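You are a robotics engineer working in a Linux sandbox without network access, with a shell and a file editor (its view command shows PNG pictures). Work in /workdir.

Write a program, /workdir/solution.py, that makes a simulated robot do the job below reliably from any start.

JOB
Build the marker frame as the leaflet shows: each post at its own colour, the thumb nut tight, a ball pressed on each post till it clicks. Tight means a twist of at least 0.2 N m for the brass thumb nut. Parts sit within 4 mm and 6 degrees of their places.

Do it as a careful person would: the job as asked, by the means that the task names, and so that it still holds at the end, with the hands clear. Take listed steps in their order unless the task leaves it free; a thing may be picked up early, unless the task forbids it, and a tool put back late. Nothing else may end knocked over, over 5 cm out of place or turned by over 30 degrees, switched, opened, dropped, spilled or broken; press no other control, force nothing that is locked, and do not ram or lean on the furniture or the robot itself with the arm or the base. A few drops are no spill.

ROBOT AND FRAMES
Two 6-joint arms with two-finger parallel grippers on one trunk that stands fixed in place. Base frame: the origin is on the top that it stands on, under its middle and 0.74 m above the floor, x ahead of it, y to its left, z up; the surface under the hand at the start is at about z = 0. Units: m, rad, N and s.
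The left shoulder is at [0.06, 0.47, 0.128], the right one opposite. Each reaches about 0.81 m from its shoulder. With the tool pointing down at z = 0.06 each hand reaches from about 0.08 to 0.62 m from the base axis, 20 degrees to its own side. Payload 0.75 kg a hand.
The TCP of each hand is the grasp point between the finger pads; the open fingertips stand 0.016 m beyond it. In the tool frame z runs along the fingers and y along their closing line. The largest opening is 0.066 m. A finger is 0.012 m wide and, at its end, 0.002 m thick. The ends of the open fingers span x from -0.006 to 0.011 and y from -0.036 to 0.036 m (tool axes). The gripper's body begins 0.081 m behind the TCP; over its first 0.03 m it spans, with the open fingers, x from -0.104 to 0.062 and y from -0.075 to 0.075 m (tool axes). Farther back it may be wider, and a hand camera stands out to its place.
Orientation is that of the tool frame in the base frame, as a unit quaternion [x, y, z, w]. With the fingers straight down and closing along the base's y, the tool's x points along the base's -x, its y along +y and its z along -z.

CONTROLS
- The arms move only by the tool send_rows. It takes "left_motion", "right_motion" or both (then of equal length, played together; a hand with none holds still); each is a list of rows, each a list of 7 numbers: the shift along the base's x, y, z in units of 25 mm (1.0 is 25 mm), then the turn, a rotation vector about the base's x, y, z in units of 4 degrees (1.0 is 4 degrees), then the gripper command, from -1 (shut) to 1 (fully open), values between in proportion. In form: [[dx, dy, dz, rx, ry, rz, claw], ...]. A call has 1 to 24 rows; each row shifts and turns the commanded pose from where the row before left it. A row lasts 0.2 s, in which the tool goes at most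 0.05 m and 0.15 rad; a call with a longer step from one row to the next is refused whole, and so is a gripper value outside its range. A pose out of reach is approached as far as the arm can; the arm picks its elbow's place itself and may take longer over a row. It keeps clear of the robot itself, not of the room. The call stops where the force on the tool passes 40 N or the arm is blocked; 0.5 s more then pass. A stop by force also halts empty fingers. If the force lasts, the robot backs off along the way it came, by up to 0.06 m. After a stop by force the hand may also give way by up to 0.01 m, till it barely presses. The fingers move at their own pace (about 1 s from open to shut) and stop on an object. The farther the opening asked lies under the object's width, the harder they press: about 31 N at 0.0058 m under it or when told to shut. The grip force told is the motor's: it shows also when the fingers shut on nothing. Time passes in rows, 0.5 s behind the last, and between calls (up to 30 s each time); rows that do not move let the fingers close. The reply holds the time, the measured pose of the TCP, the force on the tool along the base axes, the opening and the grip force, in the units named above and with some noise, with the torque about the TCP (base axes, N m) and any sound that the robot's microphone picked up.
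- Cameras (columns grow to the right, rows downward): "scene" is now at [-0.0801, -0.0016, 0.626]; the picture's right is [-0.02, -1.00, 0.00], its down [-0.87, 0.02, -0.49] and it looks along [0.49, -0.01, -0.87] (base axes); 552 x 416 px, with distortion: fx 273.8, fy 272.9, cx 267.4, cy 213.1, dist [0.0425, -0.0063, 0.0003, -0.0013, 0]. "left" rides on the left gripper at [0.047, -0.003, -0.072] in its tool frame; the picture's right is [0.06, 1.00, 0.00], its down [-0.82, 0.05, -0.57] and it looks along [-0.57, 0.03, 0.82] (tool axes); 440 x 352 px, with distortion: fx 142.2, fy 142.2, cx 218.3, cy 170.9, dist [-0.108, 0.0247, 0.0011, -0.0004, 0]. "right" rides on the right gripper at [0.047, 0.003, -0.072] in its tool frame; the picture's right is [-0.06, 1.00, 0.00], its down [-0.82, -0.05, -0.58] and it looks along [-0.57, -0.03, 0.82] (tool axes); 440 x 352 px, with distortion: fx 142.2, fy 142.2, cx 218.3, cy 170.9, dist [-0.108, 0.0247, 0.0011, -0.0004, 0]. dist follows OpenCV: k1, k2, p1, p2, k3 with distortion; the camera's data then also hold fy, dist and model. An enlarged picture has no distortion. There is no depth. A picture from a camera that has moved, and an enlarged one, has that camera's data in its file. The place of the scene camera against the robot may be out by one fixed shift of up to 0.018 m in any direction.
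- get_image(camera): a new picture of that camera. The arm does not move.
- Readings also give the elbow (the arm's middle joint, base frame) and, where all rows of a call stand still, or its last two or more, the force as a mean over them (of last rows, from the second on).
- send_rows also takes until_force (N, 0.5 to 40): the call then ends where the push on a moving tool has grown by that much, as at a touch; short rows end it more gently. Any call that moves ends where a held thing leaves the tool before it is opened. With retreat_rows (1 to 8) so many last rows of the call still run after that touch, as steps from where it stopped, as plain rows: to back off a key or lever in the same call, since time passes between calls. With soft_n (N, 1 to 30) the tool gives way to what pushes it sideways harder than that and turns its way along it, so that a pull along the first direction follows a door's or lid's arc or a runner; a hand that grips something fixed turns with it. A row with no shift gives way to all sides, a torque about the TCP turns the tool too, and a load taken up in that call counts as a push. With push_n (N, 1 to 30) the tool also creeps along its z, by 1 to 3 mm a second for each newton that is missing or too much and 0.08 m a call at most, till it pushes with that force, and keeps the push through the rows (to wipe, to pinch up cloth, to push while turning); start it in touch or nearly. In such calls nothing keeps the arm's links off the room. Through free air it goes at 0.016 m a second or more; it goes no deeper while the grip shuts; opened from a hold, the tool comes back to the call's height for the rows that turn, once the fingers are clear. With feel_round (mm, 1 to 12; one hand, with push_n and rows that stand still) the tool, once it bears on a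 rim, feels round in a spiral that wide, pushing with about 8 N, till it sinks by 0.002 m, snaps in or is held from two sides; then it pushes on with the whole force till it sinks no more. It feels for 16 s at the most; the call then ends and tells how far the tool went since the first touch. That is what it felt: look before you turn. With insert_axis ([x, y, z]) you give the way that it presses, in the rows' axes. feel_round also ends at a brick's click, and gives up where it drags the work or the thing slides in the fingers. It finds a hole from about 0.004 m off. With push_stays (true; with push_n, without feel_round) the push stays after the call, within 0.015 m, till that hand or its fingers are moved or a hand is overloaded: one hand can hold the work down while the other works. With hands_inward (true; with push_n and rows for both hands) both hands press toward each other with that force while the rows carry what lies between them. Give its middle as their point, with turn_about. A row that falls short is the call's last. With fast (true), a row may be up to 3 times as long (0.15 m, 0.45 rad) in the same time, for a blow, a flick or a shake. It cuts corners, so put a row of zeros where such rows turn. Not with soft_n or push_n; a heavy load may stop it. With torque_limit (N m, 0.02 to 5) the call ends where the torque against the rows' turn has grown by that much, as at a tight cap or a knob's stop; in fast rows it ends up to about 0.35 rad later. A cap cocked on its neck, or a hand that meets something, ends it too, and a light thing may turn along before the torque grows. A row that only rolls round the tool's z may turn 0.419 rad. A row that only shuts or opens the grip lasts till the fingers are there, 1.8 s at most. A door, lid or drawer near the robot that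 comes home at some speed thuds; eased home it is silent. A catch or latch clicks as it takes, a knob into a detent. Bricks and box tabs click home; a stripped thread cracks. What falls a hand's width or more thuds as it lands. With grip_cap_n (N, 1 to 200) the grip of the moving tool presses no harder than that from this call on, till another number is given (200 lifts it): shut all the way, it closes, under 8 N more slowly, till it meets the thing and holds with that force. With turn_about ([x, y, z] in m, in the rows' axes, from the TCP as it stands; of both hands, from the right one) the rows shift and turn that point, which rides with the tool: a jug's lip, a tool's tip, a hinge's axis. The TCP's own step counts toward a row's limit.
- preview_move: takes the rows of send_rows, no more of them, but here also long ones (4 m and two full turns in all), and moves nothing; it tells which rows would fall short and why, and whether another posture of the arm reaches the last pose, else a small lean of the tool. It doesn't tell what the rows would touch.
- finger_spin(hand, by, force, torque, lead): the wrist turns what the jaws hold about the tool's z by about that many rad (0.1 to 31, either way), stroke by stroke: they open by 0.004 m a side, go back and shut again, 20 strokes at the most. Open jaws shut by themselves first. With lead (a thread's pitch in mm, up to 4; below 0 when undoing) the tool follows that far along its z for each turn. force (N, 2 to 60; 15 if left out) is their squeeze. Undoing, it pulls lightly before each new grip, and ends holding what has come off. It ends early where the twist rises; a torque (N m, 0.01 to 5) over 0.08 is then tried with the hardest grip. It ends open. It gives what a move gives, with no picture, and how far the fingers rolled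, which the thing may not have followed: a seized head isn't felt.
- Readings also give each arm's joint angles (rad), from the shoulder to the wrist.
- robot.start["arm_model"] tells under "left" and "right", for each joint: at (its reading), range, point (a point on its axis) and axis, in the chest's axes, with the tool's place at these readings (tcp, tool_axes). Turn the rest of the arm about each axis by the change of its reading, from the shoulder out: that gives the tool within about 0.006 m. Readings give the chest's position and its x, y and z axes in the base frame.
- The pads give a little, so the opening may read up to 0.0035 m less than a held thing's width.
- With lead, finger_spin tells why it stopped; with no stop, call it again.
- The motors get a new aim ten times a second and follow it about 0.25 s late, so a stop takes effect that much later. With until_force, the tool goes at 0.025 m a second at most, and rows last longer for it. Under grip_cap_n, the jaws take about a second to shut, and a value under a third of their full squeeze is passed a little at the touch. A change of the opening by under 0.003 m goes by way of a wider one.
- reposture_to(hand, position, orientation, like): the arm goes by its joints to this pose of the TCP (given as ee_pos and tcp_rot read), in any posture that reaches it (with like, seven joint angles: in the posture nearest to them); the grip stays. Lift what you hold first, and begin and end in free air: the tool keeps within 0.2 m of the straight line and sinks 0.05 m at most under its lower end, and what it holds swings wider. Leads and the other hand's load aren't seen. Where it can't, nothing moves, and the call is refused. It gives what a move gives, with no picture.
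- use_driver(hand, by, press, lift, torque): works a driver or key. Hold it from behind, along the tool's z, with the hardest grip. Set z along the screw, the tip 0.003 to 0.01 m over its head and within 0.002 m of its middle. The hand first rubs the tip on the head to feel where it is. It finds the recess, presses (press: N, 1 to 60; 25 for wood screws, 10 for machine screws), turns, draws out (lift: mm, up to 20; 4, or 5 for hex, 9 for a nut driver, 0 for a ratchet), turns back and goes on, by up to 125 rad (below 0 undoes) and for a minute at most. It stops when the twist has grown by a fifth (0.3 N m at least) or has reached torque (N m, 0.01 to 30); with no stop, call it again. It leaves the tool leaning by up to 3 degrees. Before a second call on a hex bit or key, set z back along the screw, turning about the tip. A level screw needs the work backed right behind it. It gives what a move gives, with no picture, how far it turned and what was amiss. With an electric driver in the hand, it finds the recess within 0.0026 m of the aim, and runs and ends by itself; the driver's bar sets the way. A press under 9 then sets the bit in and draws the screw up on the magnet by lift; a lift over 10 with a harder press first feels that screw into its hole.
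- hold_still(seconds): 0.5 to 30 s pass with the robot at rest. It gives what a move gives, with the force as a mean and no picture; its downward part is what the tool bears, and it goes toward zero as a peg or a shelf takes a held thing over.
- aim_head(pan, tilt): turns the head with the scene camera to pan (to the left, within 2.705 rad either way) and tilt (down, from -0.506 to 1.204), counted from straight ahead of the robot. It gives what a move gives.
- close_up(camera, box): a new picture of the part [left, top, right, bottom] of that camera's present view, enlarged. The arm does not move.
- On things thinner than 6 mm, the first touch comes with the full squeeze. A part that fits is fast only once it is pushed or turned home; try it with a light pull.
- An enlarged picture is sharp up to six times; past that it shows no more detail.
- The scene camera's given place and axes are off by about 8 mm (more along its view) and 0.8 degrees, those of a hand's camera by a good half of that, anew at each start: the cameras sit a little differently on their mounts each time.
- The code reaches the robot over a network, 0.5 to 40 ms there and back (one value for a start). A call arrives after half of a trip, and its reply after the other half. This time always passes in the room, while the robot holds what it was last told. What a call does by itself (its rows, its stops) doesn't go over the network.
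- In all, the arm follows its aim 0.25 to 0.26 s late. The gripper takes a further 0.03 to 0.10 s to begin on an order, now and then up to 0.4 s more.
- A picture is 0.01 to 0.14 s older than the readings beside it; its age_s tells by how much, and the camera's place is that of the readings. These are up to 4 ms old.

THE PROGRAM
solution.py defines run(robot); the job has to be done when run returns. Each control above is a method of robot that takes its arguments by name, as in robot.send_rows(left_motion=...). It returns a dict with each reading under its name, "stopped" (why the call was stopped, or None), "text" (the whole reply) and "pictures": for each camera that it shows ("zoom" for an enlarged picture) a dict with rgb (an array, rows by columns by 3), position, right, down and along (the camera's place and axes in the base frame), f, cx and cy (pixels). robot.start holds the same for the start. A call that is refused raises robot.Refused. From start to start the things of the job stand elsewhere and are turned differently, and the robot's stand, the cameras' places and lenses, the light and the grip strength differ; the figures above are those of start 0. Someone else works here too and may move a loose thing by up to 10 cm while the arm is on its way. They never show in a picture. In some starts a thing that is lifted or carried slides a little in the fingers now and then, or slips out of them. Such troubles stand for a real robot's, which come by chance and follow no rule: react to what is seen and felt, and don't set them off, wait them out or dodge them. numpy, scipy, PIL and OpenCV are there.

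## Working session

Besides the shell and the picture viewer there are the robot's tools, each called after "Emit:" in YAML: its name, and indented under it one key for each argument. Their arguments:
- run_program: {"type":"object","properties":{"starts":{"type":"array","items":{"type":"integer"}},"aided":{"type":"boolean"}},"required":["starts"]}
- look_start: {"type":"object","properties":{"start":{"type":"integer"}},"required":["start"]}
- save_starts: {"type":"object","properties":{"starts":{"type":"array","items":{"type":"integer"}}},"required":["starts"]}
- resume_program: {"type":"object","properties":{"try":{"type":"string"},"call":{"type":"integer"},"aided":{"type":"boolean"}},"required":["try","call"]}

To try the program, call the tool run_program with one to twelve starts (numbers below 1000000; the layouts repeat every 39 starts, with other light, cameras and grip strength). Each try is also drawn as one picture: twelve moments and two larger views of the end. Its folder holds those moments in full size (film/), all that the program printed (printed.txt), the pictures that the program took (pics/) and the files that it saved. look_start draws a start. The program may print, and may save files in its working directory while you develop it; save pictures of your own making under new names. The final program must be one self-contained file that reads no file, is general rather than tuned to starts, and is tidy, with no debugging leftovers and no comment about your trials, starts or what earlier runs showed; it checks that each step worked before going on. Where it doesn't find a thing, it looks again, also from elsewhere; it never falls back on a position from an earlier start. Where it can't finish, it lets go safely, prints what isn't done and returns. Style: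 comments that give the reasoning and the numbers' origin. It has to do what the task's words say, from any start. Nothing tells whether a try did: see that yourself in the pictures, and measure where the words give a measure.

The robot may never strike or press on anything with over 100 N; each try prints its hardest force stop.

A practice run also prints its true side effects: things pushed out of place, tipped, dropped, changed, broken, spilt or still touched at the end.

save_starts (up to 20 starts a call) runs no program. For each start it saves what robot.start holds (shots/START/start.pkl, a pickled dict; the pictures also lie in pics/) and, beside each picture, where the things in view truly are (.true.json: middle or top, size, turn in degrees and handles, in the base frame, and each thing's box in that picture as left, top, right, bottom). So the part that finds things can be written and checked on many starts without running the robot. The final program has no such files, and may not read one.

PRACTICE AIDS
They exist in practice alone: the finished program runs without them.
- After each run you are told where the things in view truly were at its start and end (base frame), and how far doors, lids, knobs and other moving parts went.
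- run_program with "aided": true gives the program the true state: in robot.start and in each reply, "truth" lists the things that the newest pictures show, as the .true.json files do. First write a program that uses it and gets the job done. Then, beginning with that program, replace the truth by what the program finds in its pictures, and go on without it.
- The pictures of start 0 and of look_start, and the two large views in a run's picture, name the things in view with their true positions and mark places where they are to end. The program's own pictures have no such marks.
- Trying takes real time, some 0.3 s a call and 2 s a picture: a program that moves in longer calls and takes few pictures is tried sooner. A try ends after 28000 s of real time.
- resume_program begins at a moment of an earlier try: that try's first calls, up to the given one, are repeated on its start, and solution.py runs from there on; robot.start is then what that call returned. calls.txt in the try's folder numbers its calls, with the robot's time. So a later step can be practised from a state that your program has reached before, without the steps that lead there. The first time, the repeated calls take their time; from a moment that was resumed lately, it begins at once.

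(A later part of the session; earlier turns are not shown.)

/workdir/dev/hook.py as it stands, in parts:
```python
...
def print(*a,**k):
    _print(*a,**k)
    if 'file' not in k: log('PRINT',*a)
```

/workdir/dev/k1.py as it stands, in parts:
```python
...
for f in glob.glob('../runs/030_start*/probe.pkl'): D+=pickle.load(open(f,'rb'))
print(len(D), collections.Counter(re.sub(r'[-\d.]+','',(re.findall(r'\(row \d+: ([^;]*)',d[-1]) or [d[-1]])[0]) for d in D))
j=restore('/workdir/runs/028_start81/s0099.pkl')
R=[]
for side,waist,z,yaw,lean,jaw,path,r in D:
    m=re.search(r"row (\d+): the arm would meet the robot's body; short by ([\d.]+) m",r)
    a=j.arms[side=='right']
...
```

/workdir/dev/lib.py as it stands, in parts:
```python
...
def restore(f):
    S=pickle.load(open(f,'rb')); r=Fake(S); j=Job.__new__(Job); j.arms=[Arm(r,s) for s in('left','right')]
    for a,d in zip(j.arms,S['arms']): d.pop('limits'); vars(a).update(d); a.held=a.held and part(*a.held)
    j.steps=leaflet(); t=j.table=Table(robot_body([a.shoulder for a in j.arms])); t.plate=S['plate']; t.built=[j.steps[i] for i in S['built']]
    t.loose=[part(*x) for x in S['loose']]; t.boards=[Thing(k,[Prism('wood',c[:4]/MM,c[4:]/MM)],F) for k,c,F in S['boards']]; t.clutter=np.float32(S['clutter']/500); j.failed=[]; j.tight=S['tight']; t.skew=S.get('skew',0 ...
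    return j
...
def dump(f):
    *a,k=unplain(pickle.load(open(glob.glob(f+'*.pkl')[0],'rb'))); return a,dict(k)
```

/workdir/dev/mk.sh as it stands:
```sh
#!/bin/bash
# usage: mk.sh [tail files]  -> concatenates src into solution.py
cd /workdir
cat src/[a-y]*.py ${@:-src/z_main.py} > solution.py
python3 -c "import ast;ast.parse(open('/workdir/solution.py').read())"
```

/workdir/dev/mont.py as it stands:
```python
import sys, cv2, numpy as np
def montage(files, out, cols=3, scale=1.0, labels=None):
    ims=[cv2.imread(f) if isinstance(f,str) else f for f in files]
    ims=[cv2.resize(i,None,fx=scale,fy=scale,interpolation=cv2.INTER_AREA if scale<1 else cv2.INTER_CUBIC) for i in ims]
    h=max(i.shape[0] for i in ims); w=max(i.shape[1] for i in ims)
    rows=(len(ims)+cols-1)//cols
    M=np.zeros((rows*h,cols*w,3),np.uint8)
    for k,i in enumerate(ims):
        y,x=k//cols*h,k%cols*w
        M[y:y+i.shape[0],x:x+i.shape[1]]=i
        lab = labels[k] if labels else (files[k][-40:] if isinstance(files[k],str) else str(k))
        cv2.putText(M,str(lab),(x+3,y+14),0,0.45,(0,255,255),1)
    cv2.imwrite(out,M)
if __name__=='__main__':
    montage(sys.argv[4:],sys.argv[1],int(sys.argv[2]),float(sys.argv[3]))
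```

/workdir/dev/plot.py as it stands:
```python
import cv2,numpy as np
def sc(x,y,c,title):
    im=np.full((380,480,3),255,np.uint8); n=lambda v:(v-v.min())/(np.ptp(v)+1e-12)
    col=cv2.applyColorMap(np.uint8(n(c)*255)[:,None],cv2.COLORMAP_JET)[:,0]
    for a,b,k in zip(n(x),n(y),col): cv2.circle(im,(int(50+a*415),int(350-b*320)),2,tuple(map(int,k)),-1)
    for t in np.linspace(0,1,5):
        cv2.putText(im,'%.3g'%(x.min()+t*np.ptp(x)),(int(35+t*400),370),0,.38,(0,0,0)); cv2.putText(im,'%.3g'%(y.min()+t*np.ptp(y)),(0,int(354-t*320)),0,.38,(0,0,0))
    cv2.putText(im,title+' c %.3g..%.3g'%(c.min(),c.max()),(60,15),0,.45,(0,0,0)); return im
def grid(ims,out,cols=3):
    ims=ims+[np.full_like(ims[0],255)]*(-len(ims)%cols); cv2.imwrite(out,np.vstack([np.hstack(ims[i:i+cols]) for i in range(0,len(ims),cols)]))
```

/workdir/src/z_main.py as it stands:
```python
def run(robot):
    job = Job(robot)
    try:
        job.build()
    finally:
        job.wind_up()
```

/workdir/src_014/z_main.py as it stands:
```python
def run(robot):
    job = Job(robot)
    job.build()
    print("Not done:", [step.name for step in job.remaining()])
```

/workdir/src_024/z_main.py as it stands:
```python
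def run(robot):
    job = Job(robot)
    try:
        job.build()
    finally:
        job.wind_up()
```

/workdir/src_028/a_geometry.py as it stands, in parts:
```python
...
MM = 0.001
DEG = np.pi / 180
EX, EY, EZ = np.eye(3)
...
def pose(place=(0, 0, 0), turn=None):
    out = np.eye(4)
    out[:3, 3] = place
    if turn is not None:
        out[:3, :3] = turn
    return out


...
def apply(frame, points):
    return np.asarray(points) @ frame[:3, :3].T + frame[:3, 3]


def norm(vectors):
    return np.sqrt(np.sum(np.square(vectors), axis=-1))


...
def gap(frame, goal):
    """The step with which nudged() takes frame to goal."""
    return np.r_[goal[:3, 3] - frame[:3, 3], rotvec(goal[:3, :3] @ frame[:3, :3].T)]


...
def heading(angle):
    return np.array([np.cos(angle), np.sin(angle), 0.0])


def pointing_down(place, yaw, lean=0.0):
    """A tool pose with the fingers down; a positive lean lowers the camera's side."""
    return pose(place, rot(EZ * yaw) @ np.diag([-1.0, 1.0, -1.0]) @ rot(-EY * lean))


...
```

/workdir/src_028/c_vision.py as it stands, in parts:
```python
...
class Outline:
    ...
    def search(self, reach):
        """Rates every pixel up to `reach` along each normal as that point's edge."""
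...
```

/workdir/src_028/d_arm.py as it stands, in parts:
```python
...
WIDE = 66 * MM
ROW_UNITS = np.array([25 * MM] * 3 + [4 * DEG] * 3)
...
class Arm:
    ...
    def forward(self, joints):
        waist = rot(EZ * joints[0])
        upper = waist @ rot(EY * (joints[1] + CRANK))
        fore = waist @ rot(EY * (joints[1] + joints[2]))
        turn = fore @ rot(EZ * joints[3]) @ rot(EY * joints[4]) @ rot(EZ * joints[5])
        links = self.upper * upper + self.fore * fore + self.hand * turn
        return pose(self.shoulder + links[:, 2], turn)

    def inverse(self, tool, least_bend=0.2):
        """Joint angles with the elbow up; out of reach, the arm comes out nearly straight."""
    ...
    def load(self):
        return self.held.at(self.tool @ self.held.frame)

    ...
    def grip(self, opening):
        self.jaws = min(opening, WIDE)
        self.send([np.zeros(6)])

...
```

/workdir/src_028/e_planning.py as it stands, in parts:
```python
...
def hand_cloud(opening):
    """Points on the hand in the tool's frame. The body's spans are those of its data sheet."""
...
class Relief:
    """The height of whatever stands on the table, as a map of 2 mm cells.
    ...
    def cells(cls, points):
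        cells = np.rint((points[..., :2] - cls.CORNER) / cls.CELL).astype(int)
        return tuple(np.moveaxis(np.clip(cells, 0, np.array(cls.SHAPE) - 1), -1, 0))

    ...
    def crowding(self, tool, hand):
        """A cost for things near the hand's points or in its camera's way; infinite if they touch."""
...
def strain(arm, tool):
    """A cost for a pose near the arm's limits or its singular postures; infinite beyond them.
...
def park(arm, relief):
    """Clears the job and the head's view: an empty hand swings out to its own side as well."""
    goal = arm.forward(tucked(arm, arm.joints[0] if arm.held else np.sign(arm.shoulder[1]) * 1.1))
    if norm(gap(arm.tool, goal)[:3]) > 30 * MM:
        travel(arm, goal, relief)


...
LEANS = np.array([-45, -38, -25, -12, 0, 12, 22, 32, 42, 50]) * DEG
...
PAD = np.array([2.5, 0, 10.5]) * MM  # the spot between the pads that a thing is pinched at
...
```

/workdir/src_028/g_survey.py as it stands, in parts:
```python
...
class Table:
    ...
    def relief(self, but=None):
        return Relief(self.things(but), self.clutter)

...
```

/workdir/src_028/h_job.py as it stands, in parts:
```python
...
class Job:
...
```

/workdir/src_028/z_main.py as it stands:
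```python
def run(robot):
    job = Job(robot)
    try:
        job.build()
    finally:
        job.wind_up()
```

View /tmp/k1.png

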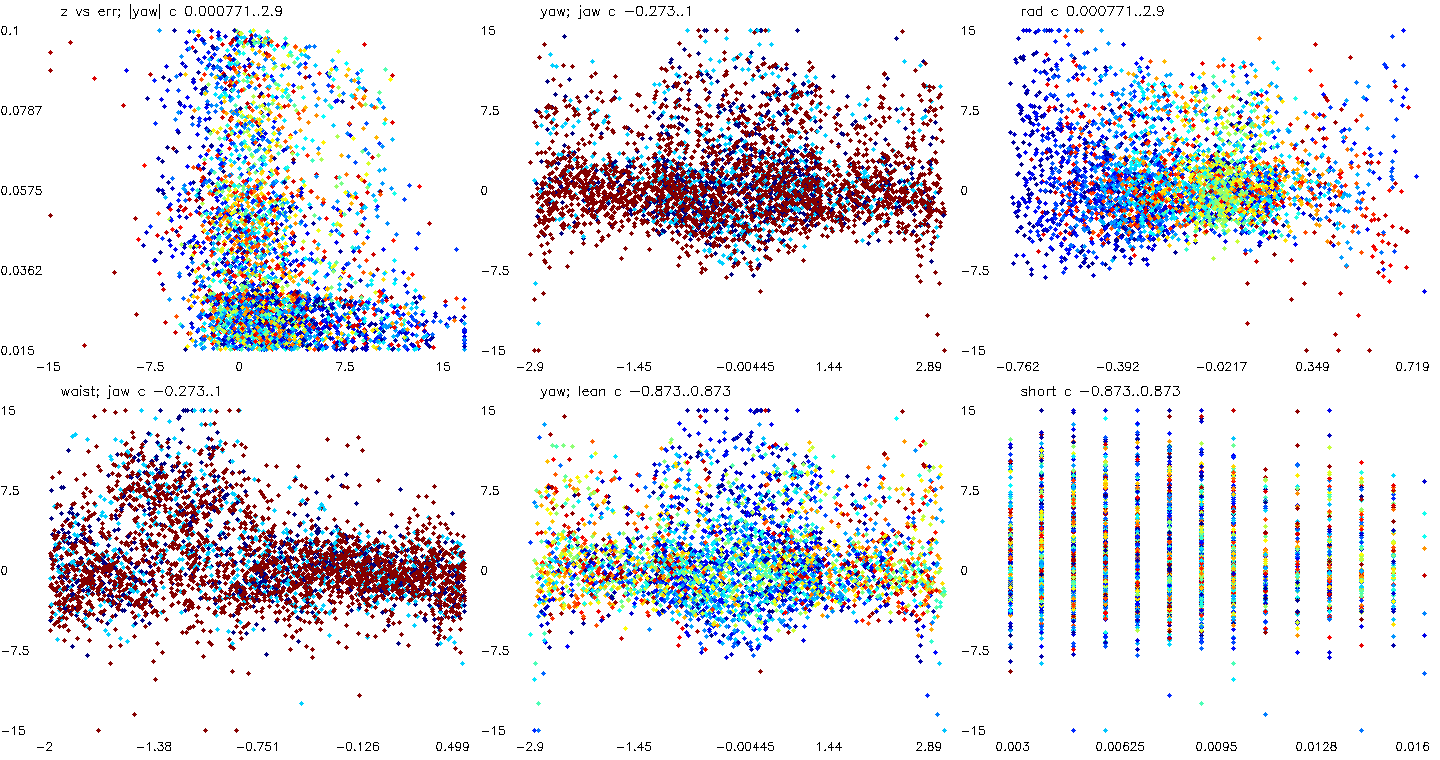

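```bash
cd /workdir/dev && cat > k5.py <<'E'
from lib import *
for f in ('028_start81/s0099','028_start82/s0120'):
  j=restore('/workdir/runs/'+f+'.pkl'); arm=j.arms[0]; thing=[t for t in j.table.loose if t.kind=='level'][0]; relief=j.table.relief(but=thing)
  for room in (14,8):
    hand=hand_cloud((24+room)*MM); print(f,room)
    w=np.arctan2(*(thing.place-arm.shoulder)[1::-1])
    for lean in LEANS:
        row=''
        for yaw in np.arange(-180,180,7.5)*DEG:
            turn=pointing_down(thing.place,w+yaw,lean)[:3,:3]; tool=pose(thing.place+14*MM*EZ-turn@PAD,turn)
            rd=arm.forward(arm.inverse(tool)-arm.offsets); p=apply(rd,hand)-arm.shoulder*[1,1,0]
            d=np.minimum(116-norm(p[:,:2])/MM,83-p[:,2]/MM).max()
            row+='  s' if strain(arm,tool)==np.inf else '  #' if relief.crowding(tool,hand)==np.inf else '%3d'%max(d,-9)
        print('%4d'%(lean/DEG),row)
E
python3 k5.py
```

```text
028_start81/s0099 14
 -45   s  s  s  s  s  s  s  s  s  s  s  s  s  s  s  #  #  #  #  #  #  #  #  #  #  #  #  #  #  #  #  #  #  #  #  #  #  #  #  #  s  s  s  s  s  s  s  s
 -38   s  s  s  s  s  s  s  s  s  s  s  s  s  s  #  #  #  #  #  #  #  #  #  #  #  #  #  #  #  #  #  #  #  #  #  #  #  #  #  #  s  s  s  s  s  s  s  s
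 -25   s  s  s  s  s  s  s  s  s  s  # 12 10  9  #  #  #  #  #  #  #  #  #  #  #  #  #  #  #  #  #  #  #  #  #  #  #  #  #  s  s  s  s  s  s  s  s  s
 -12   s  s  s  s  s  s  s  s  s  #  # 10  9  9  9  #  #  #  #  #  #  #  #  #  #  #  #  #  #  #  #  #  #  #  #  #  #  #  #  #  s  s  s  s  s  s  s  s
   0   s  s  #  #  #  #  #  #  #  #  #  8  7  9 10  #  #  #  #  #  #  #  #  #  #  #  #  #  #  #  #  #  #  #  #  8  7  9 11  #  #  #  #  #  #  #  #  s
  12   s  s  s  #  #  #  #  #  #  #  #  6  5  #  #  #  s  s  s  s  s  s  s  s  s  s  s  s  s  s  s  s  s  #  # 10  9 10 11  #  #  #  #  #  #  #  s  s
  22   s  s  s  s  #  #  #  #  #  #  #  #  #  #  #  s  s  s  s  s  s  s  s  s  s  s  s  s  s  s  s  s  s  s  # 12 10 10  9  #  #  #  #  #  #  #  s  s
  32   s  s  s  s  s  #  #  #  #  #  #  #  #  #  #  s  s  s  s  s  s  s  s  s  s  s  s  s  s  s  s  s  s  s  s  s 11  9  6  #  #  #  #  #  #  s  s  s
  42   s  s  s  s  s  s  s  #  #  #  #  #  #  #  #  #  s  s  s  s  s  s  s  s  s  s  s  s  s  s  s  s  s  s  s  s  s  s  #  #  #  #  #  #  s  s  s  s
  50   s  s  s  s  s  s  s  s  #  #  #  #  #  #  #  #  s  s  s  s  s  s  s  s  s  s  s  s  s  s  s  s  s  s  s  s  s  s  s  #  #  #  #  s  s  s  s  s
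028_start81/s0099 8
 -45   s  s  s  s  s  s  s  s  s  s  s  s  s  s  s  #  #  #  #  #  #  #  #  #  #  #  #  #  #  #  #  #  #  #  #  #  #  #  #  #  s  s  s  s  s  s  s  s
 -38   s  s  s  s  s  s  s  s  s  s  s  s  s  s  #  #  #  #  #  #  #  #  #  #  #  #  #  #  #  #  #  #  #  #  #  #  #  #  #  #  s  s  s  s  s  s  s  s
 -25   s  s  s  s  s  s  s  s  s  s  #  9  7  7  4  #  #  #  #  #  #  #  #  #  #  #  #  #  #  #  #  #  #  #  #  #  #  #  #  s  s  s  s  s  s  s  s  s
 -12   s  s  s  s  s  s  s  s  s  #  #  7  6  7  7  #  #  #  #  #  #  #  #  #  #  #  #  #  #  #  #  #  #  #  #  #  #  #  #  #  s  s  s  s  s  s  s  s
   0   s  s  #  #  #  #  #  #  #  #  #  5  4  6  8  #  #  #  #  #  #  #  #  #  #  #  #  #  #  #  #  #  #  #  #  5  4  6  9  #  #  #  #  #  #  #  #  s
  12   s  s  s  #  #  #  #  #  #  #  #  3  2  #  #  #  s  s  s  s  s  s  s  s  s  s  s  s  s  s  s  s  s  #  #  7  6  7  8  #  #  #  #  #  #  #  s  s
  22   s  s  s  s  #  #  #  #  #  #  #  #  #  #  #  s  s  s  s  s  s  s  s  s  s  s  s  s  s  s  s  s  s  s 12  9  8  7  6  #  #  #  #  #  #  #  s  s
  32   s  s  s  s  s  #  #  #  #  #  #  #  #  #  #  s  s  s  s  s  s  s  s  s  s  s  s  s  s  s  s  s  s  s  s  s  8  6  3  #  #  #  #  #  #  s  s  s
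  42   s  s  s  s  s  s  s  #  #  #  #  #  #  #  #  #  s  s  s  s  s  s  s  s  s  s  s  s  s  s  s  s  s  s  s  s  s  s  #  #  #  #  #  #  s  s  s  s
  50   s  s  s  s  s  s  s  s  #  #  #  #  #  #  #  #  s  s  s  s  s  s  s  s  s  s  s  s  s  s  s  s  s  s  s  s  s  s  s  #  #  #  #  s  s  s  s  s
028_start82/s0120 14
 -45   s  s  s  s  s  s  s  s  s  #  #  #  #  #  #  #  #  #  #  #  #  #  #  #  #  #  #  #  #  #  # 13 14 16  #  #  #  #  #  #  s  s  s  s  s  s  s  s
 -38   s  s  s  s  s  s  s  s  s  s  #  #  # 11  9  #  5  #  #  #  #  #  #  #  #  #  #  #  #  9  # 13 15 18 21  #  #  #  #  s  s  s  s  s  s  s  s  s
 -25   s  s  s  s  s  s  s  s  s  s  #  #  # 16 15 14 12  #  #  #  #  #  1  #  #  #  #  #  6  9 12 15 19 22 25 26  #  #  #  s  s  s  s  s  s  s  s  s
 -12   s  s  s  s  s  s  s  s  s  s  #  #  #  #  # 21 21 20 18 15 12  8  3  0  #  #  #  #  8 13 17 21 24 26  #  #  #  #  #  s  s  s  s  s  s  s  s  s
   0   s  s  #  #  #  #  #  #  #  #  #  #  #  #  #  #  #  # 25 25 21 19 15 11  9  8 10 13 18 20 24  #  #  #  #  #  #  #  #  #  #  # 29  #  #  #  #  s
  12   s  s  s  #  #  # 20 24 26  #  #  #  #  #  #  s  s  s  s  s  s  s  s  s  s  s  s  s  s  s  s  s  s  s  #  #  #  #  #  # 23 22 20  #  #  #  s  s
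  22   s  s  s  s  5 10 15 19 22 25 27 27  #  #  #  s  s  s  s  s  s  s  s  s  s  s  s  s  s  s  s  s  s  s  #  #  #  # 17 17 16 15 13 10  6  s  s  s
  32   s  s  s  s  s  8 11 14 18 21 24 26  #  #  #  s  s  s  s  s  s  s  s  s  s  s  s  s  s  s  s  s  s  s  #  #  # 13 13 12 10  8  6  3  s  s  s  s
  42   s  s  s  s  s  s  # 12 14 18 21  #  #  #  #  s  s  s  s  s  s  s  s  s  s  s  s  s  s  s  s  s  s  s  #  #  # 10  #  #  #  #  #  s  s  s  s  s
  50   s  s  s  s  s  s  s 11 13  #  #  #  #  #  #  #  s  s  s  s  s  s  s  s  s  s  s  s  s  s  s  s  s  #  #  #  #  9  #  #  #  #  s  s  s  s  s  s
028_start82/s0120 8
 -45   s  s  s  s  s  s  s  s  s  #  #  #  #  9  #  #  #  #  #  #  #  #  #  #  #  #  #  #  #  #  # 10 11 13  #  #  #  #  #  #  s  s  s  s  s  s  s  s
 -38   s  s  s  s  s  s  s  s  s  s  #  #  #  9  6  #  2  #  #  #  #  #  #  #  #  #  #  #  #  7  # 11 12 15 18  #  #  #  #  s  s  s  s  s  s  s  s  s
 -25   s  s  s  s  s  s  s  s  s  s  #  #  # 13 13 12 10  #  #  #  #  #  0  #  #  #  #  #  6  8 10 13 16 20 22 24  #  #  #  s  s  s  s  s  s  s  s  s
 -12   s  s  s  s  s  s  s  s  s  s  #  #  #  #  # 19 19 18 16 14 11  7  3  0  #  #  #  #  8 13 16 20 22 24  #  #  #  #  #  s  s  s  s  s  s  s  s  s
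   0   s  s  #  #  #  #  #  #  #  #  #  #  #  #  #  #  #  # 25 23 20 18 14 11  9  8 11 13 17 19 22  #  #  #  #  #  #  #  #  #  #  # 27  #  #  #  #  s
  12   s  s  s  #  #  # 20 22 24  #  #  #  #  #  #  s  s  s  s  s  s  s  s  s  s  s  s  s  s  s  s  s  s  s  #  #  #  #  #  # 20 20 19  #  #  #  s  s
  22   s  s  s  s  5  9 13 17 20 23 24 25  #  #  #  s  s  s  s  s  s  s  s  s  s  s  s  s  s  s  s  s  s  s  #  #  #  # 15 15 14 13 11  8  5  s  s  s
  32   s  s  s  s  s  7  9 12 16 19 21 23 23  #  #  s  s  s  s  s  s  s  s  s  s  s  s  s  s  s  s  s  s  s  #  # 12 11 10  9  8  6  4  1  s  s  s  s
  42   s  s  s  s  s  s  # 10 12 16 18  # 23  #  #  s  s  s  s  s  s  s  s  s  s  s  s  s  s  s  s  s  s  s  #  # 17 10  #  #  #  #  #  s  s  s  s  s
  50   s  s  s  s  s  s  s  9 10  #  #  #  #  #  #  #  s  s  s  s  s  s  s  s  s  s  s  s  s  s  s  s  s  #  #  # 17  9  #  #  #  #  s  s  s  s  s  s
```

```bash
cd /workdir/dev && cat > k6.py <<'E'
from lib import *
ims=[]
for f in ('028_start81/s0099','028_start82/s0120'):
  j=restore('/workdir/runs/'+f+'.pkl'); r=j.table.relief()
  im=cv2.applyColorMap(np.uint8(np.clip(r.bare/.12,0,1)**.6*255),cv2.COLORMAP_JET)[60:300,540:780][::-1,::-1]; ims.append(cv2.resize(im,None,fx=2.5,fy=2.5,interpolation=cv2.INTER_NEAREST))
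a=cv2.imread('/workdir/runs/028_start81/o012_survey.jpg'); b=cv2.imread('/workdir/runs/028_start82/o014_survey.jpg'); print(a.shape,b.shape)
cv2.imwrite('/tmp/k6.png',np.vstack([np.hstack(ims),np.hstack([a[-750:-150,100:700],b[-850:-250,100:700]])]))
E
python3 k6.py
```

```text
(1097, 2300, 3) (920, 2557, 3)
```

View /tmp/k6.png

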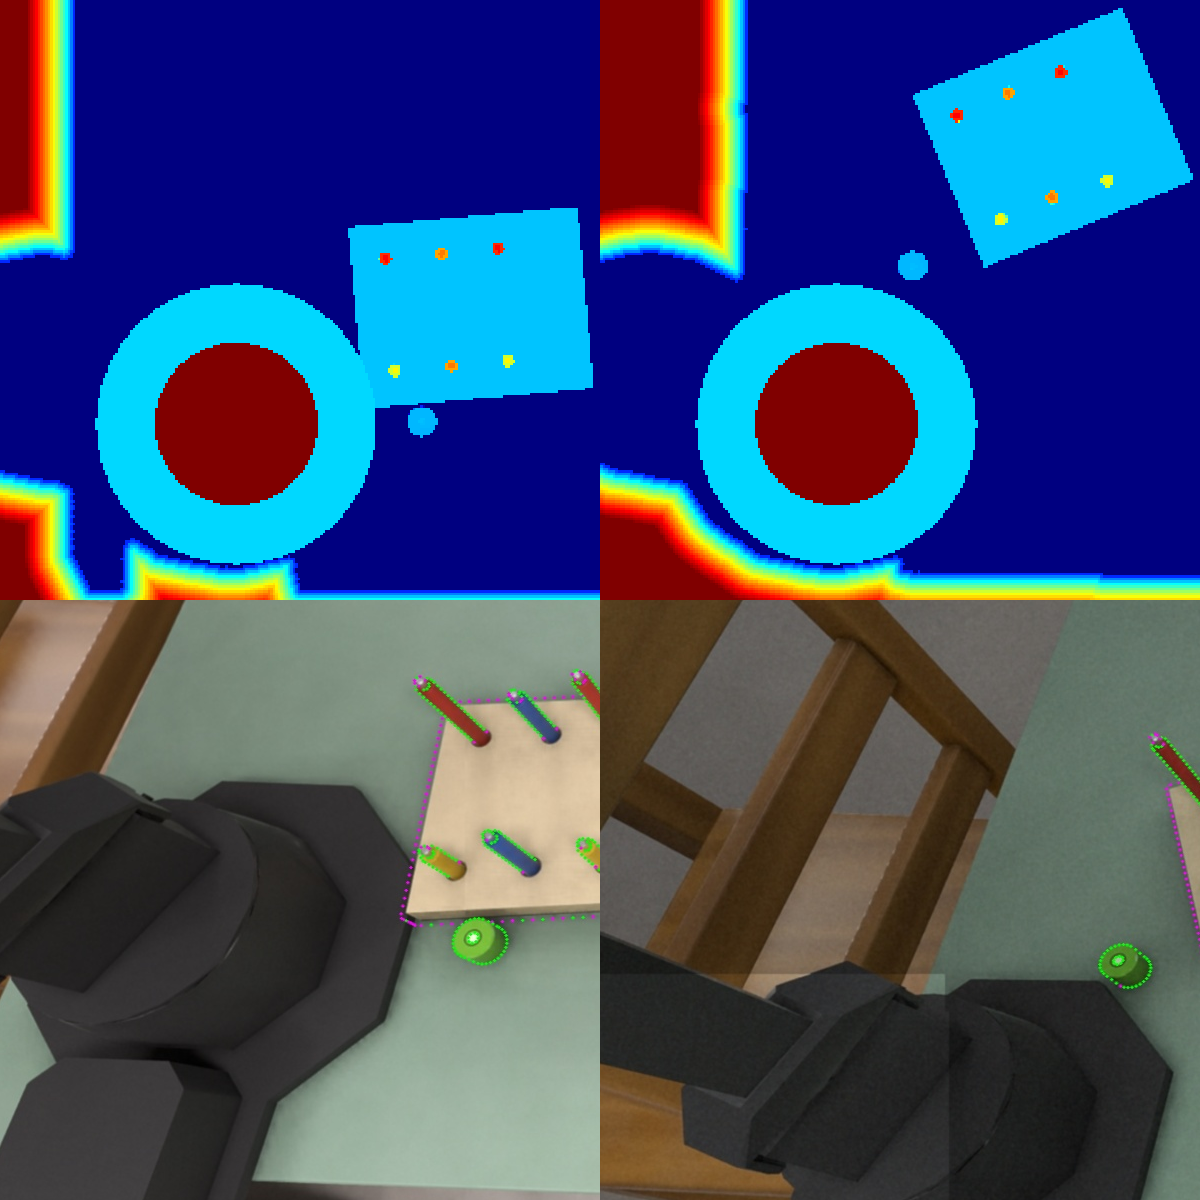

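```bash
cd /workdir && cat > dev/tail_probe.py <<'E'
import pickle,time
def run(robot):
    job=Job(robot); job.park()
    rng=np.random.default_rng(int(robot.start['left_ee_pos'][0]*1e4)+int(robot.start['right_ee_pos'][0]*1e4)*7)
    out=[]; t0=time.time()
    for arm in job.arms: arm.grip(38*MM)
    while len(out)<700 and time.time()-t0<400:
        arm=job.arms[len(out)%2]; sg=np.sign(arm.shoulder[1])
        way=sg*rng.uniform(-.5,2.0); z=rng.choice([rng.uniform(0.015,0.03),rng.uniform(0.015,0.2)]); yaw=rng.uniform(-3.1,3.1); lean=rng.uniform(-45,50)*DEG
        tools=[pointing_down(r*heading(way)+z*EZ,yaw,lean) for r in np.arange(0.2,0.02,-0.009)]
        j0=arm.inverse(tools[0])
        if max(strain(arm,tools[0]),strain(arm,tools[-5]))==np.inf: continue
        pre=[arm.forward(j) for j in np.linspace(arm.aim,j0,4)[:-1]]
        path=pre+tools
        jaw=2*arm.jaws/WIDE-1
        rows=[[*map(float,gap(a,b)/ROW_UNITS),float(jaw)] for a,b in zip(path,path[1:])]
        try: r=robot.preview_move(**{arm.side+'_motion':rows})['text']
        except robot.Refused as e: r='REFUSED '+str(e)
        out.append((arm.side,way,z,yaw,lean,jaw,np.array(path[1:]),r))
    pickle.dump(out,open('probe.pkl','wb')); print(len(out),time.time()-t0)
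E
dev/mk.sh dev/tail_probe.py
```

```text
(no output)
```

Emit:
run_program:
  starts: [0]

```text
start 0: the program ran to its end; ended at 25 s after 709 calls; force stops 0; side effects: none; picture: runs/031_start0/film.png
truly, at the start (base frame, m): marker plate middle [0.311, 0.036, 0.055], turned -5.0 degrees; bubble level middle [0.412, 0.227, 0.009], turned 167.0 degrees; cross bar middle [0.394, -0.27, 0.015], turned 84.0 degrees; medium blue post middle [0.188, 0.253, 0.04], turned -74.0 degrees; short yellow post middle [0.175, 0.296, 0.03], turned -74.0 degrees; long red post middle [0.287, 0.234, 0.05], turned -74.0 degrees; medium blue post middle [0.274, 0.277, 0.04], turned -74.0 degrees; short yellow post middle [0.2, 0.209, 0.03], turned -74.0 degrees; long red post middle [0.262, 0.321, 0.05], turned -74.0 degrees; brass thumb nut middle [0.242, -0.372, 0.007], turned -90.0 degrees; marker ball middle [0.102, -0.083, 0.015], turned 171.0 degrees; marker ball middle [0.133, -0.221, 0.015], turned -135.0 degrees; marker ball middle [0.223, -0.296, 0.025], turned -156.0 degrees; marker ball middle [0.198, -0.071, 0.015], turned -87.0 degrees; marker ball middle [0.272, -0.226, 0.025], turned -113.0 degrees; marker ball middle [0.28, -0.309, 0.025], turned 69.0 degrees
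truly, at the end (base frame, m): marker plate middle [0.311, 0.036, 0.055], turned -5.0 degrees; bubble level middle [0.412, 0.227, 0.009], turned 167.0 degrees; cross bar middle [0.394, -0.27, 0.015], turned 84.0 degrees; medium blue post middle [0.188, 0.253, 0.04], turned -74.0 degrees; short yellow post middle [0.175, 0.296, 0.03], turned -74.0 degrees; long red post middle [0.287, 0.234, 0.05], turned -74.0 degrees; medium blue post middle [0.274, 0.277, 0.04], turned -74.0 degrees; short yellow post middle [0.2, 0.209, 0.03], turned -74.0 degrees; long red post middle [0.262, 0.321, 0.05], turned -74.0 degrees; brass thumb nut middle [0.242, -0.372, 0.007], turned -90.0 degrees; marker ball middle [0.102, -0.083, 0.015], turned 171.0 degrees; marker ball middle [0.133, -0.221, 0.015], turned -135.0 degrees; marker ball middle [0.223, -0.296, 0.025], turned -156.0 degrees; marker ball middle [0.198, -0.071, 0.015], turned -87.0 degrees; marker ball middle [0.272, -0.226, 0.025], turned -113.0 degrees; marker ball middle [0.28, -0.309, 0.025], turned 69.0 degrees
700 211.56701278686523
```

```bash
cd /workdir/dev && cat > k7.py <<'E'
from lib import *
from plot import *
import re
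D=pickle.load(open('../runs/031_start0/probe.pkl','rb'))
print(len(D), collections.Counter(re.sub(r'[-\d.]+','',(re.findall(r'\(row \d+: ([^;]*)',d[-1]) or [d[-1]])[0]) for d in D))
j=restore('/workdir/runs/028_start81/s0099.pkl'); rel=Relief(j.table.body[:1],np.zeros(Relief.SHAPE,np.float32)); hand=hand_cloud(.038)
R=[]
for side,way,z,yaw,lean,jaw,path,r in D:
    m=re.search(r"row (\d+): the arm would meet the robot's body; short by ([\d.]+) m",r)
    if m and int(m.group(1))>3:
        k=int(m.group(1))-1; b=norm(path[k][:2,3])+float(m.group(2))
        for mine in np.arange(.2,0,-.002):
            p=apply(pointing_down(mine*heading(way)+z*EZ,yaw,lean),hand); h=rel.tight[rel.cells(p)]
            if np.any((p[:,2]<h)&(h>0)): break
        R.append((way*(1 if side=='left' else -1),z,(yaw-way+np.pi)%(2*np.pi)-np.pi,lean,b,b-mine))
R=np.array(R); print(len(R),np.percentile(R[:,5],[1,5,25,50,75,95,99])*1000); lo=R[:,1]<.05
grid([sc(R[:,5],R[:,1],R[:,0],'z vs err; way'),sc(R[lo,0],R[lo,5],R[lo,2],'way; yaw'),sc(R[lo,2],R[lo,5],R[lo,3],'yaw;lean'),sc(R[lo,2],R[lo,4],R[lo,3],'boundary: yaw;lean'),sc(R[:,4],R[:,1],R[:,0],'z vs b; way')],'/tmp/k1.png')
E
python3 k7.py
```

```text
700 Counter({"the arm would meet the robot's body": 675, 'every row is in reach': 23, 'joint  at its end ( is at the shoulder)': 2})
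670 [-66.24 -50.   -25.   -14.    -5.     3.     6.  ]
```

```bash
cd /workdir && sed -n 150,166p runs/028_start82/calls.txt | cut -c1-150; ls runs/028_start82/pics | wc -l; ls runs/028_start82/pics | tail -5
```

```text
150 175.5 s close_up
151 180.7 s send_rows
152 181.7 s hold_still
153 181.8 s close_up
154 186.4 s send_rows
155 187.4 s hold_still
156 187.4 s close_up
157 189.4 s send_rows
158 190.4 s hold_still
159 190.4 s close_up
160 192.4 s send_rows
161 193.4 s hold_still
162 193.5 s close_up
163 198.9 s send_rows
164 201.0 s send_rows
165 201.0 s close_up
166 201.1 s close_up
306
272_zoom.png
273_zoom.json
273_zoom.png
274_zoom.json
274_zoom.png
```

```bash
cd /workdir && python3 - <<'E'
import glob,json
fs=[]
for f in sorted(glob.glob('runs/028_start82/pics/*zoom.json')):
    p=json.load(open(f))
    if p['position'][2]<.5: print(f[-14:],p['position'],p['along'],p['f'])
E
```

```text
/001_zoom.json [0.286, 0.1126, 0.3344] [0.567, 0.0421, -0.8226] 223.1
/002_zoom.json [0.2788, -0.1312, 0.3368] [0.5642, -0.0392, -0.8247] 229.1
/036_zoom.json [0.2793, 0.1825, 0.2302] [0.5619, -0.6835, -0.4658] 225.3
/037_zoom.json [0.2793, 0.1825, 0.2301] [0.5619, -0.6834, -0.4661] 223.1
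/043_zoom.json [0.4361, 0.2264, 0.2361] [-0.2505, -0.8183, -0.5173] 264.1
/044_zoom.json [0.4362, 0.2263, 0.2364] [-0.2502, -0.8185, -0.5172] 223.1
/049_zoom.json [0.2038, 0.0384, 0.2377] [0.8984, 0.0694, -0.4335] 247.9
/050_zoom.json [0.2038, 0.0385, 0.2374] [0.8984, 0.0695, -0.4336] 223.1
/055_zoom.json [0.1759, 0.3222, 0.2789] [0.6055, -0.7404, -0.2918] 392.1
/056_zoom.json [0.1759, 0.3222, 0.2788] [0.6055, -0.7404, -0.2919] 223.1
/060_zoom.json [0.1471, 0.6392, 0.3227] [0.1734, 0.496, -0.8508] 223.1
/066_zoom.json [0.2736, -0.1313, 0.2202] [0.5233, 0.7646, -0.3761] 241.6
/067_zoom.json [0.2736, -0.1313, 0.2203] [0.5233, 0.7647, -0.3759] 229.1
/073_zoom.json [0.1822, 0.0094, 0.2397] [0.8873, 0.0811, -0.454] 273.2
/074_zoom.json [0.1822, 0.0095, 0.2399] [0.8873, 0.0814, -0.4538] 229.1
/081_zoom.json [0.429, -0.1533, 0.242] [-0.192, 0.9223, -0.3356] 248.5
/082_zoom.json [0.4289, -0.1533, 0.2423] [-0.1918, 0.9224, -0.3354] 229.1
/088_zoom.json [0.174, -0.2656, 0.281] [0.5798, 0.7925, -0.1886] 425.7
/089_zoom.json [0.174, -0.2657, 0.2808] [0.5799, 0.7925, -0.1889] 229.1
/093_zoom.json [0.1639, -0.6439, 0.327] [0.2512, -0.5188, -0.8171] 229.1
/121_zoom.json [0.221, 0.3492, 0.112] [-0.75, 0.0466, -0.6597] 438.9
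/174_zoom.json [0.331, -0.513, 0.3266] [0.0961, -0.0262, -0.9951] 298.7
/178_zoom.json [0.3146, -0.3646, 0.3229] [0.092, 0.0266, -0.9955] 288.0
/181_zoom.json [0.2422, -0.2654, 0.3262] [0.0684, 0.0599, -0.9959] 252.6
/184_zoom.json [0.1743, -0.2196, 0.3268] [0.0467, 0.0836, -0.9954] 261.9
/236_zoom.json [0.3314, -0.5131, 0.3262] [0.09, -0.0278, -0.9956] 298.4
/239_zoom.json [0.3145, -0.3644, 0.3248] [0.0872, 0.0284, -0.9958] 289.5
/243_zoom.json [0.2432, -0.2654, 0.3255] [0.0702, 0.0635, -0.9955] 252.5
/246_zoom.json [0.1741, -0.22, 0.3268] [0.0482, 0.0827, -0.9954] 261.9
```

```bash
cd /workdir && cat runs/02[48]_*/printed.txt | cut -c1-70 | sort | uniq -c | sort -rn; grep -h "heard" runs/02[48]_*/log.txt | grep -o "heard[^']*" | sort | uniq -c; python3 - <<'E'
import glob,re
import numpy as np
for f in sorted(glob.glob('/workdir/runs/02[48]_*/log.txt')):
    for l in open(f):
        if 'check_hold' in l and ' sup ' in l:
            v=np.array(re.findall(r'\[([^\]]*)\]',l)[-1].split(),float); sup=float(l.split('sup ')[1].split()[0])
            if sup>.6 and (abs(v[:3]).max()>2.5 or abs(v[3:]).max()>6): print(f[14:25],l.strip()[:130])
E
```

```text
     18 The marker frame is built.
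     12 Setback: row 1 steps farther than a row can; nothing moved
     11 Setback: the ball is not to be made out in the fingers
     11 Setback: 1.003030303030303 is not a number from -1 to 1
      8 Setback: the ball lies otherwise than it seemed from afar
      6 Setback: no nut is to be found
      5 Setback: the left arm was stopped: row 5 (row 5: the arm would meet th
      4 Setback: the bar is not to be made out in the fingers
      3 Not done: bubble level; red post at (-75, 48) mm on the plate; blue po
      2 Setback: the red has moved
      2 Setback: the level is not where it was seen
      2 Setback: the level is not to be made out in the fingers
      2 Setback: the left arm was stopped: row 7 (row 7: the arm would meet th
      2 Setback: the left arm was stopped: row 6 (row 6: the arm would meet th
      2 Setback: the left arm was stopped: row 15 (row 15: the arm would meet 
      2 Setback: the ball is not where it was seen
      2 Setback: no level is to be found
      1 Setback: the yellow has moved
      1 Setback: the right arm was stopped: row 5 (row 5: the arm is stretched
      1 Setback: the right arm was stopped: row 1 (row 1: the arm would meet t
      1 Setback: the nut is not where it was seen
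      1 Setback: the level does not sit right
      1 Setback: the left arm was stopped: row 4 (row 4: the arm would meet th
      1 Setback: the left arm was stopped: row 24 (row 24: the arm would meet 
      1 Setback: the left arm was stopped: row 13 (row 13: the arm would meet 
      1 Not done: thumb nut; red post at (96, 0) mm on the bar; yellow post at
      1 Not done: ball on the yellow post at (-58, 0) mm on the bar
      1 Not done: ball on the red post at (-75, 48) mm on the plate; ball on t
    117 heard: snap
024_start39 207 #198  check_hold red[235  92  40] t3 sup 0.82 n 80 [-2.3  3.8 -0.1  2.7  1.6 -0. ] o028
024_start39 320 #305  check_hold yellow[376 -16  36] t3 sup 0.71 n 61 [-1.5  2.7 -2.8  3.   1.8 -0. ] o048
024_start39 478 #448  check_hold ball[ 96 -85  41] t1 sup 0.79 n 80 [-0.3 -1.5  2.6 -0.8 -0.6  0. ] o073
024_start39 484 #453  check_hold ball[313  79 140] t1 sup 0.61 n 41 [ 2.  -3.5 -6.2  1.   0.3 -0. ] o074
024_start39 536 #501  check_hold ball[379 -15 141] t3 sup 0.63 n 43 [ 2.3  3.9 -6.1 -2.3 -1.4  0. ] o082
024_start41 201 #173  check_hold level[ 62 153  18] t1 sup 0.91 n 117 [-0.2  0.9  2.7  0.2  0.8 -0. ] o024
024_start41 598 #523  check_hold ball[235 -24 145] t19 sup 0.65 n 40 [ 0.1  0.4 -0.3 18.7 -7.  -0.3] o091
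024_start41 1204 #1003  check_hold ball[280 -44 223] t3 sup 0.73 n 56 [ 1.3  2.8 -2.6 -3.2 -0.4  0. ] o196
024_start51 177 #186  check_hold red[357 544  27] t5 sup 0.76 n 68 [ 2.8  1.9 -0.6  2.  -3.5 -0. ] o025
024_start51 274 #288  check_hold yellow[273 578  25] t2 sup 0.65 n 55 [-0.7 -0.2 -5.5 -3.3  5.3 -0. ] o045
024_start51 284 #294  check_hold yellow[240 161 136] t4 sup 0.82 n 62 [-0.8  1.6  5.4 -2.8 -2.  -0. ] o046
024_start51 387 #400  check_hold ball[339 311 138] t0 sup 0.62 n 45 [ 2.8 -1.4 -6.2 -0.3  0.4  0. ] o066
024_start51 497 #511  check_hold ball[245 159  83] t1 sup 0.63 n 47 [ 1.7 -2.9 -6.1  0.5  0.5 -0. ] o084
024_start51 542 #554  check_hold ball[350 -51  44] t0 sup 0.68 n 51 [ 2.3 -3.6 -3.   0.5  0.3  0. ] o089
024_start51 610 #613  check_hold bar[289 229 147] t2 sup 0.70 n 67 [ 0.1 -8.  -0.4  1.4 -1.  -0.1] o098
024_start51 614 #618  check_hold bar[290 229 115] t2 sup 0.65 n 62 [ 0.2 -8.  -0.4  1.6 -1.  -0. ] o100
024_start51 662 #664  check_hold nut[306 -94  34] t12 sup 0.62 n 75 [-0.3 -0.8 -0.6 -9.5  3.8  0. ] o108
024_start51 984 #957  check_hold yellow[293 294 203] t1 sup 0.78 n 51 [ 1.2 -1.3 -2.6 -0.3  0.1  0. ] o171
024_start53 215 #222  check_hold red[356 219  41] t3 sup 0.78 n 74 [-3.1  2.1  0.5  1.8  3.  -0. ] o031
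024_start53 320 #328  check_hold yellow[226 333  29] t2 sup 0.73 n 77 [-1.6  0.4  4.2 -0.8 -0.6 -0. ] o048
024_start53 327 #333  check_hold yellow[336  39 122] t2 sup 0.89 n 65 [ 0.9 -0.9 -4.2  1.4  1.3 -0. ] o049
024_start53 378 #381  check_hold blue[224 379  28] t1 sup 0.94 n 101 [ 0.7 -3.   1.4 -2.2 -1.5 -0.1] o058
024_start53 842 #845  check_hold bar[346 131 119] t11 sup 0.86 n 95 [-0.8  1.6  4.7  8.9  4.   0. ] o122
024_start53 861 #859  check_hold bar[347 131 119] t11 sup 0.89 n 108 [-0.5  1.1  3.5  9.6  4.1 -0. ] o126
024_start53 1298 #1228  check_hold red[316 333  29] t1 sup 0.89 n 90 [-0.5  0.2  3.3 -0.6 -0.5 -0. ] o199
024_start53 1308 #1239  check_hold red[390  39 120] t4 sup 0.86 n 77 [ 3.5 -3.7  0.3 -2.8 -2.6  0. ] o203
024_start53 1368 #1293  check_hold yellow[326 179 205] t1 sup 0.85 n 53 [ 1.4 -1.5 -3.2 -0.5 -0.5  0. ] o213
024_start60 301 #296  check_hold yellow[334  18  34] t2 sup 0.80 n 67 [-0.9  1.6 -2.8  2.   1.1 -0. ] o048
024_start60 662 #642  check_hold bar[261  66 121] t14 sup 0.86 n 98 [-1.4  0.   4.5  1.1 13.7  0.6] o102
024_start60 733 #702  check_hold nut[101  -1  15] t0 sup 0.91 n 109 [-0.1  0.1 -2.7  0.   0.4 -0. ] o113
024_start60 1028 #974  check_hold red[359  59 121] t4 sup 0.68 n 61 [ 2.5 -2.9  0.  -2.9 -2.7 -0. ] o167
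024_start60 1072 #1019  check_hold yellow[177 370  26] t4 sup 0.78 n 65 [-1.2  1.9 -3.2  3.7  2.2  0. ] o176
024_start60 1080 #1025  check_hold yellow[204  65 207] t4 sup 0.81 n 62 [-0.2 -1.2  3.  -4.3 -0.2  0. ] o177
024_start60 1086 #1032  check_hold yellow[203  66 117] t1 sup 0.67 n 55 [ 0.  -0.4 -2.8  1.1  0.4 -0. ] o180
024_start63 220 #205  check_hold blue[317 487  24] t1 sup 0.64 n 58 [ 0.1  0.7 -4.6 -0.6 -0.7 -0. ] o035
024_start63 231 #210  check_hold blue[253 255 135] t1 sup 0.80 n 77 [-1.6 -0.5  5.7 -0.2  0.7 -0. ] o036
024_start63 299 #279  check_hold yellow[178 160  41] t2 sup 0.78 n 62 [-0.4  2.6  1.4  2.   0.6 -0. ] o051
024_start63 336 #315  check_hold blue[227 480  29] t1 sup 0.75 n 73 [ 0.5  0.2  3.  -0.3 -0.3  0. ] o058
024_start63 522 #485  check_hold ball[179 162  94] t27 sup 0.70 n 82 [ 0.4 -0.8  4.9 25.1  4.7 -0.2] o089
024_start63 949 #850  check_hold yellow[195 301 205] t0 sup 0.70 n 50 [ 0.9 -1.1 -3.2 -0.6 -0.7  0. ] o173
024_start65 182 #182  check_hold red[350 206  32] t2 sup 0.75 n 70 [-1.5  1.1 -2.6  1.1  1.4 -0. ] o028
024_start65 573 #563  check_hold ball[342 300 142] t1 sup 0.62 n 45 [ 2.8 -1.1 -4.5  0.3  0.3 -0. ] o092
024_start65 924 #886  check_hold red[174 240 120] t2 sup 0.82 n 76 [-2.   2.6  0.   1.4  1.  -0. ] o163
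024_start69 981 #897  check_hold red[286 -39 120] t4 sup 0.83 n 73 [ 3.1 -4.1  0.1 -2.7 -2.  -0. ] o159
024_start69 1080 #991  check_hold ball[ 168 -180   38] t1 sup 0.64 n 52 [-1.8  3.4 -5.5 -0.4 -0.3  0. ] o181
024_start69 1240 #1116  check_hold ball[146  31 233] t5 sup 0.69 n 54 [-0.8 -5.7  3.6  5.3 -0.2 -0. ] o199
024_start71 350 #319  check_hold yellow[283 323  29] t1 sup 0.86 n 71 [ 0.9 -0.3 -2.8  0.8  1.4  0. ] o051
024_start71 354 #323  check_hold yellow[185 139 131] t1 sup 0.78 n 57 [-0.7  1.   3.4 -1.2 -0.5  0. ] o052
024_start71 358 #327  check_hold yellow[183 144  42] t3 sup 0.67 n 59 [-2.6  3.9  3.1  2.7  2.  -0. ] o054
024_start71 465 #428  check_hold ball[364 114 135] t1 sup 0.62 n 48 [ 3.2 -3.2 -4.7  0.8  0.6 -0. ] o072
024_start71 467 #432  check_hold ball[358 121 135] t0 sup 0.69 n 69 [-2.8  2.8  6.2 -0.3 -0.3  0. ] o074
024_start71 633 #574  check_hold ball[322 203 108] t2 sup 0.69 n 67 [ 1.7 -1.8 -2.8  1.6  2.  -0. ] o098
024_start71 743 #668  check_hold nut[106   0  17] t13 sup 0.85 n 99 [  3.2   0.7  -1.8   3.6 -11.4   0.3] o115
024_start71 1000 #888  check_hold red[189  83 120] t3 sup 0.80 n 70 [ 1.  -3.9  1.1 -3.  -0.8  0. ] o167
024_start72 203 #187  check_hold red[216  16  37] t2 sup 0.86 n 83 [-0.7  2.7  0.1  1.7  0.4  0. ] o028
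024_start72 257 #238  check_hold blue[288  29  38] t2 sup 0.76 n 74 [-1.5  3.   0.6  1.9  1.   0. ] o038
024_start72 628 #575  check_hold bar[ 410 -346   38] t10 sup 0.63 n 69 [ 4.  -6.2 -1.5  1.3  0.6 -0.2] o097
024_start72 902 #819  check_hold red[396  -8 120] t3 sup 0.82 n 72 [ 3.5 -4.2  0.5 -3.1 -2.5 -0. ] o153
024_start72 960 #875  check_hold yellow[241 -34 115] t3 sup 0.68 n 56 [ 0.4 -1.6 -3.   2.4  0.4 -0. ] o166
028_start79 317 #269  check_hold yellow[267 109  40] t3 sup 0.76 n 68 [-0.9  1.4  3.4 -2.5 -1.5 -0. ] o048
028_start83 957 #815  check_hold red[236 -66 120] t5 sup 0.84 n 71 [ 2.7 -5.7 -0.2 -3.8 -1.9 -0. ] o156
028_start84 366 #311  check_hold blue[300  70  37] t3 sup 0.89 n 84 [-1.4  2.8  0.1  2.7  1.2 -0. ] o058
028_start84 937 #804  check_hold red[129  30 121] t4 sup 0.80 n 69 [ 1.  -6.1 -0.1 -3.9 -0.2  0. ] o160
028_start85 273 #248  check_hold red[309 269  30] t0 sup 0.78 n 80 [-0.   0.7  4.5 -0.   0.  -0. ] o035
028_start85 1002 #934  check_hold red[327  19 123] t4 sup 0.83 n 74 [ 3.5 -3.7  0.2 -2.6 -2.4 -0. ] o163
028_start88 203 #217  check_hold red[253 -81  39] t3 sup 0.95 n 87 [-1.6  3.5  0.1  2.6  1.4  0. ] o028
028_start88 423 #439  check_hold blue[350 -76  37] t7 sup 0.94 n 89 [-0.   5.2 -1.   7.1  0.3  0. ] o066
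028_start88 960 #977  check_hold red[288  97 146] t9 sup 0.72 n 79 [-6.9 11.8  0.7  7.9  4.6 -0. ] o158
028_start88 963 #981  check_hold red[298  83 121] t5 sup 0.72 n 64 [ 3.2 -3.6  0.1 -3.6 -3.1 -0. ] o161
028_start88 974 #991  check_hold red[296  82 125] t0 sup 0.81 n 71 [ 2.1 -3.6 -0.4  0.1  0.1  0. ] o164
028_start88 988 #1008  check_hold red[287  96 122] t10 sup 0.78 n 78 [-6.8 10.1  0.9  7.9  5.4  0. ] o173
028_start88 1023 #1043  check_hold red[289  97 124] t10 sup 0.78 n 77 [-6.2  9.7  1.   8.2  5.2  0.1] o188
028_start88 1025 #1047  check_hold red[297  83 119] t4 sup 0.73 n 67 [ 2.2 -3.3  0.2 -3.5 -2.4 -0. ] o191
028_start89 259 #231  check_hold blue[322 -47  37] t3 sup 0.85 n 82 [-3.6  0.6  0.2  0.4  2.9 -0. ] o038
028_start89 934 #828  check_hold red[250  22 120] t2 sup 0.76 n 67 [ 1.9 -3.2  0.1 -2.1 -1.2 -0. ] o156
028_start91 963 #857  check_hold red[373 -12 121] t3 sup 0.92 n 77 [ 2.6 -3.5  0.1 -2.2 -1.5 -0. ] o156
028_start93 702 #581  check_hold nut[ 92 -40  16] t7 sup 0.83 n 100 [-1.1  0.3 -1.3  3.5  6.3 -0.1] o109
028_start93 952 #791  check_hold red[316 407  28] t1 sup 0.93 n 92 [-2.8  0.7 -0.9  0.8  3.6 -0. ] o157
028_start97 170 #126  check_hold level[352 161  42] t171 sup 0.99 n 95 [  0.2   0.5   0.2 -10.2  -3.4  -0.2] o015
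028_start97 1155 #971  check_hold yellow[171 334  29] t1 sup 0.87 n 96 [ 2.7 -0.3 -0.3 -0.4 -3.6  0. ] o172
```

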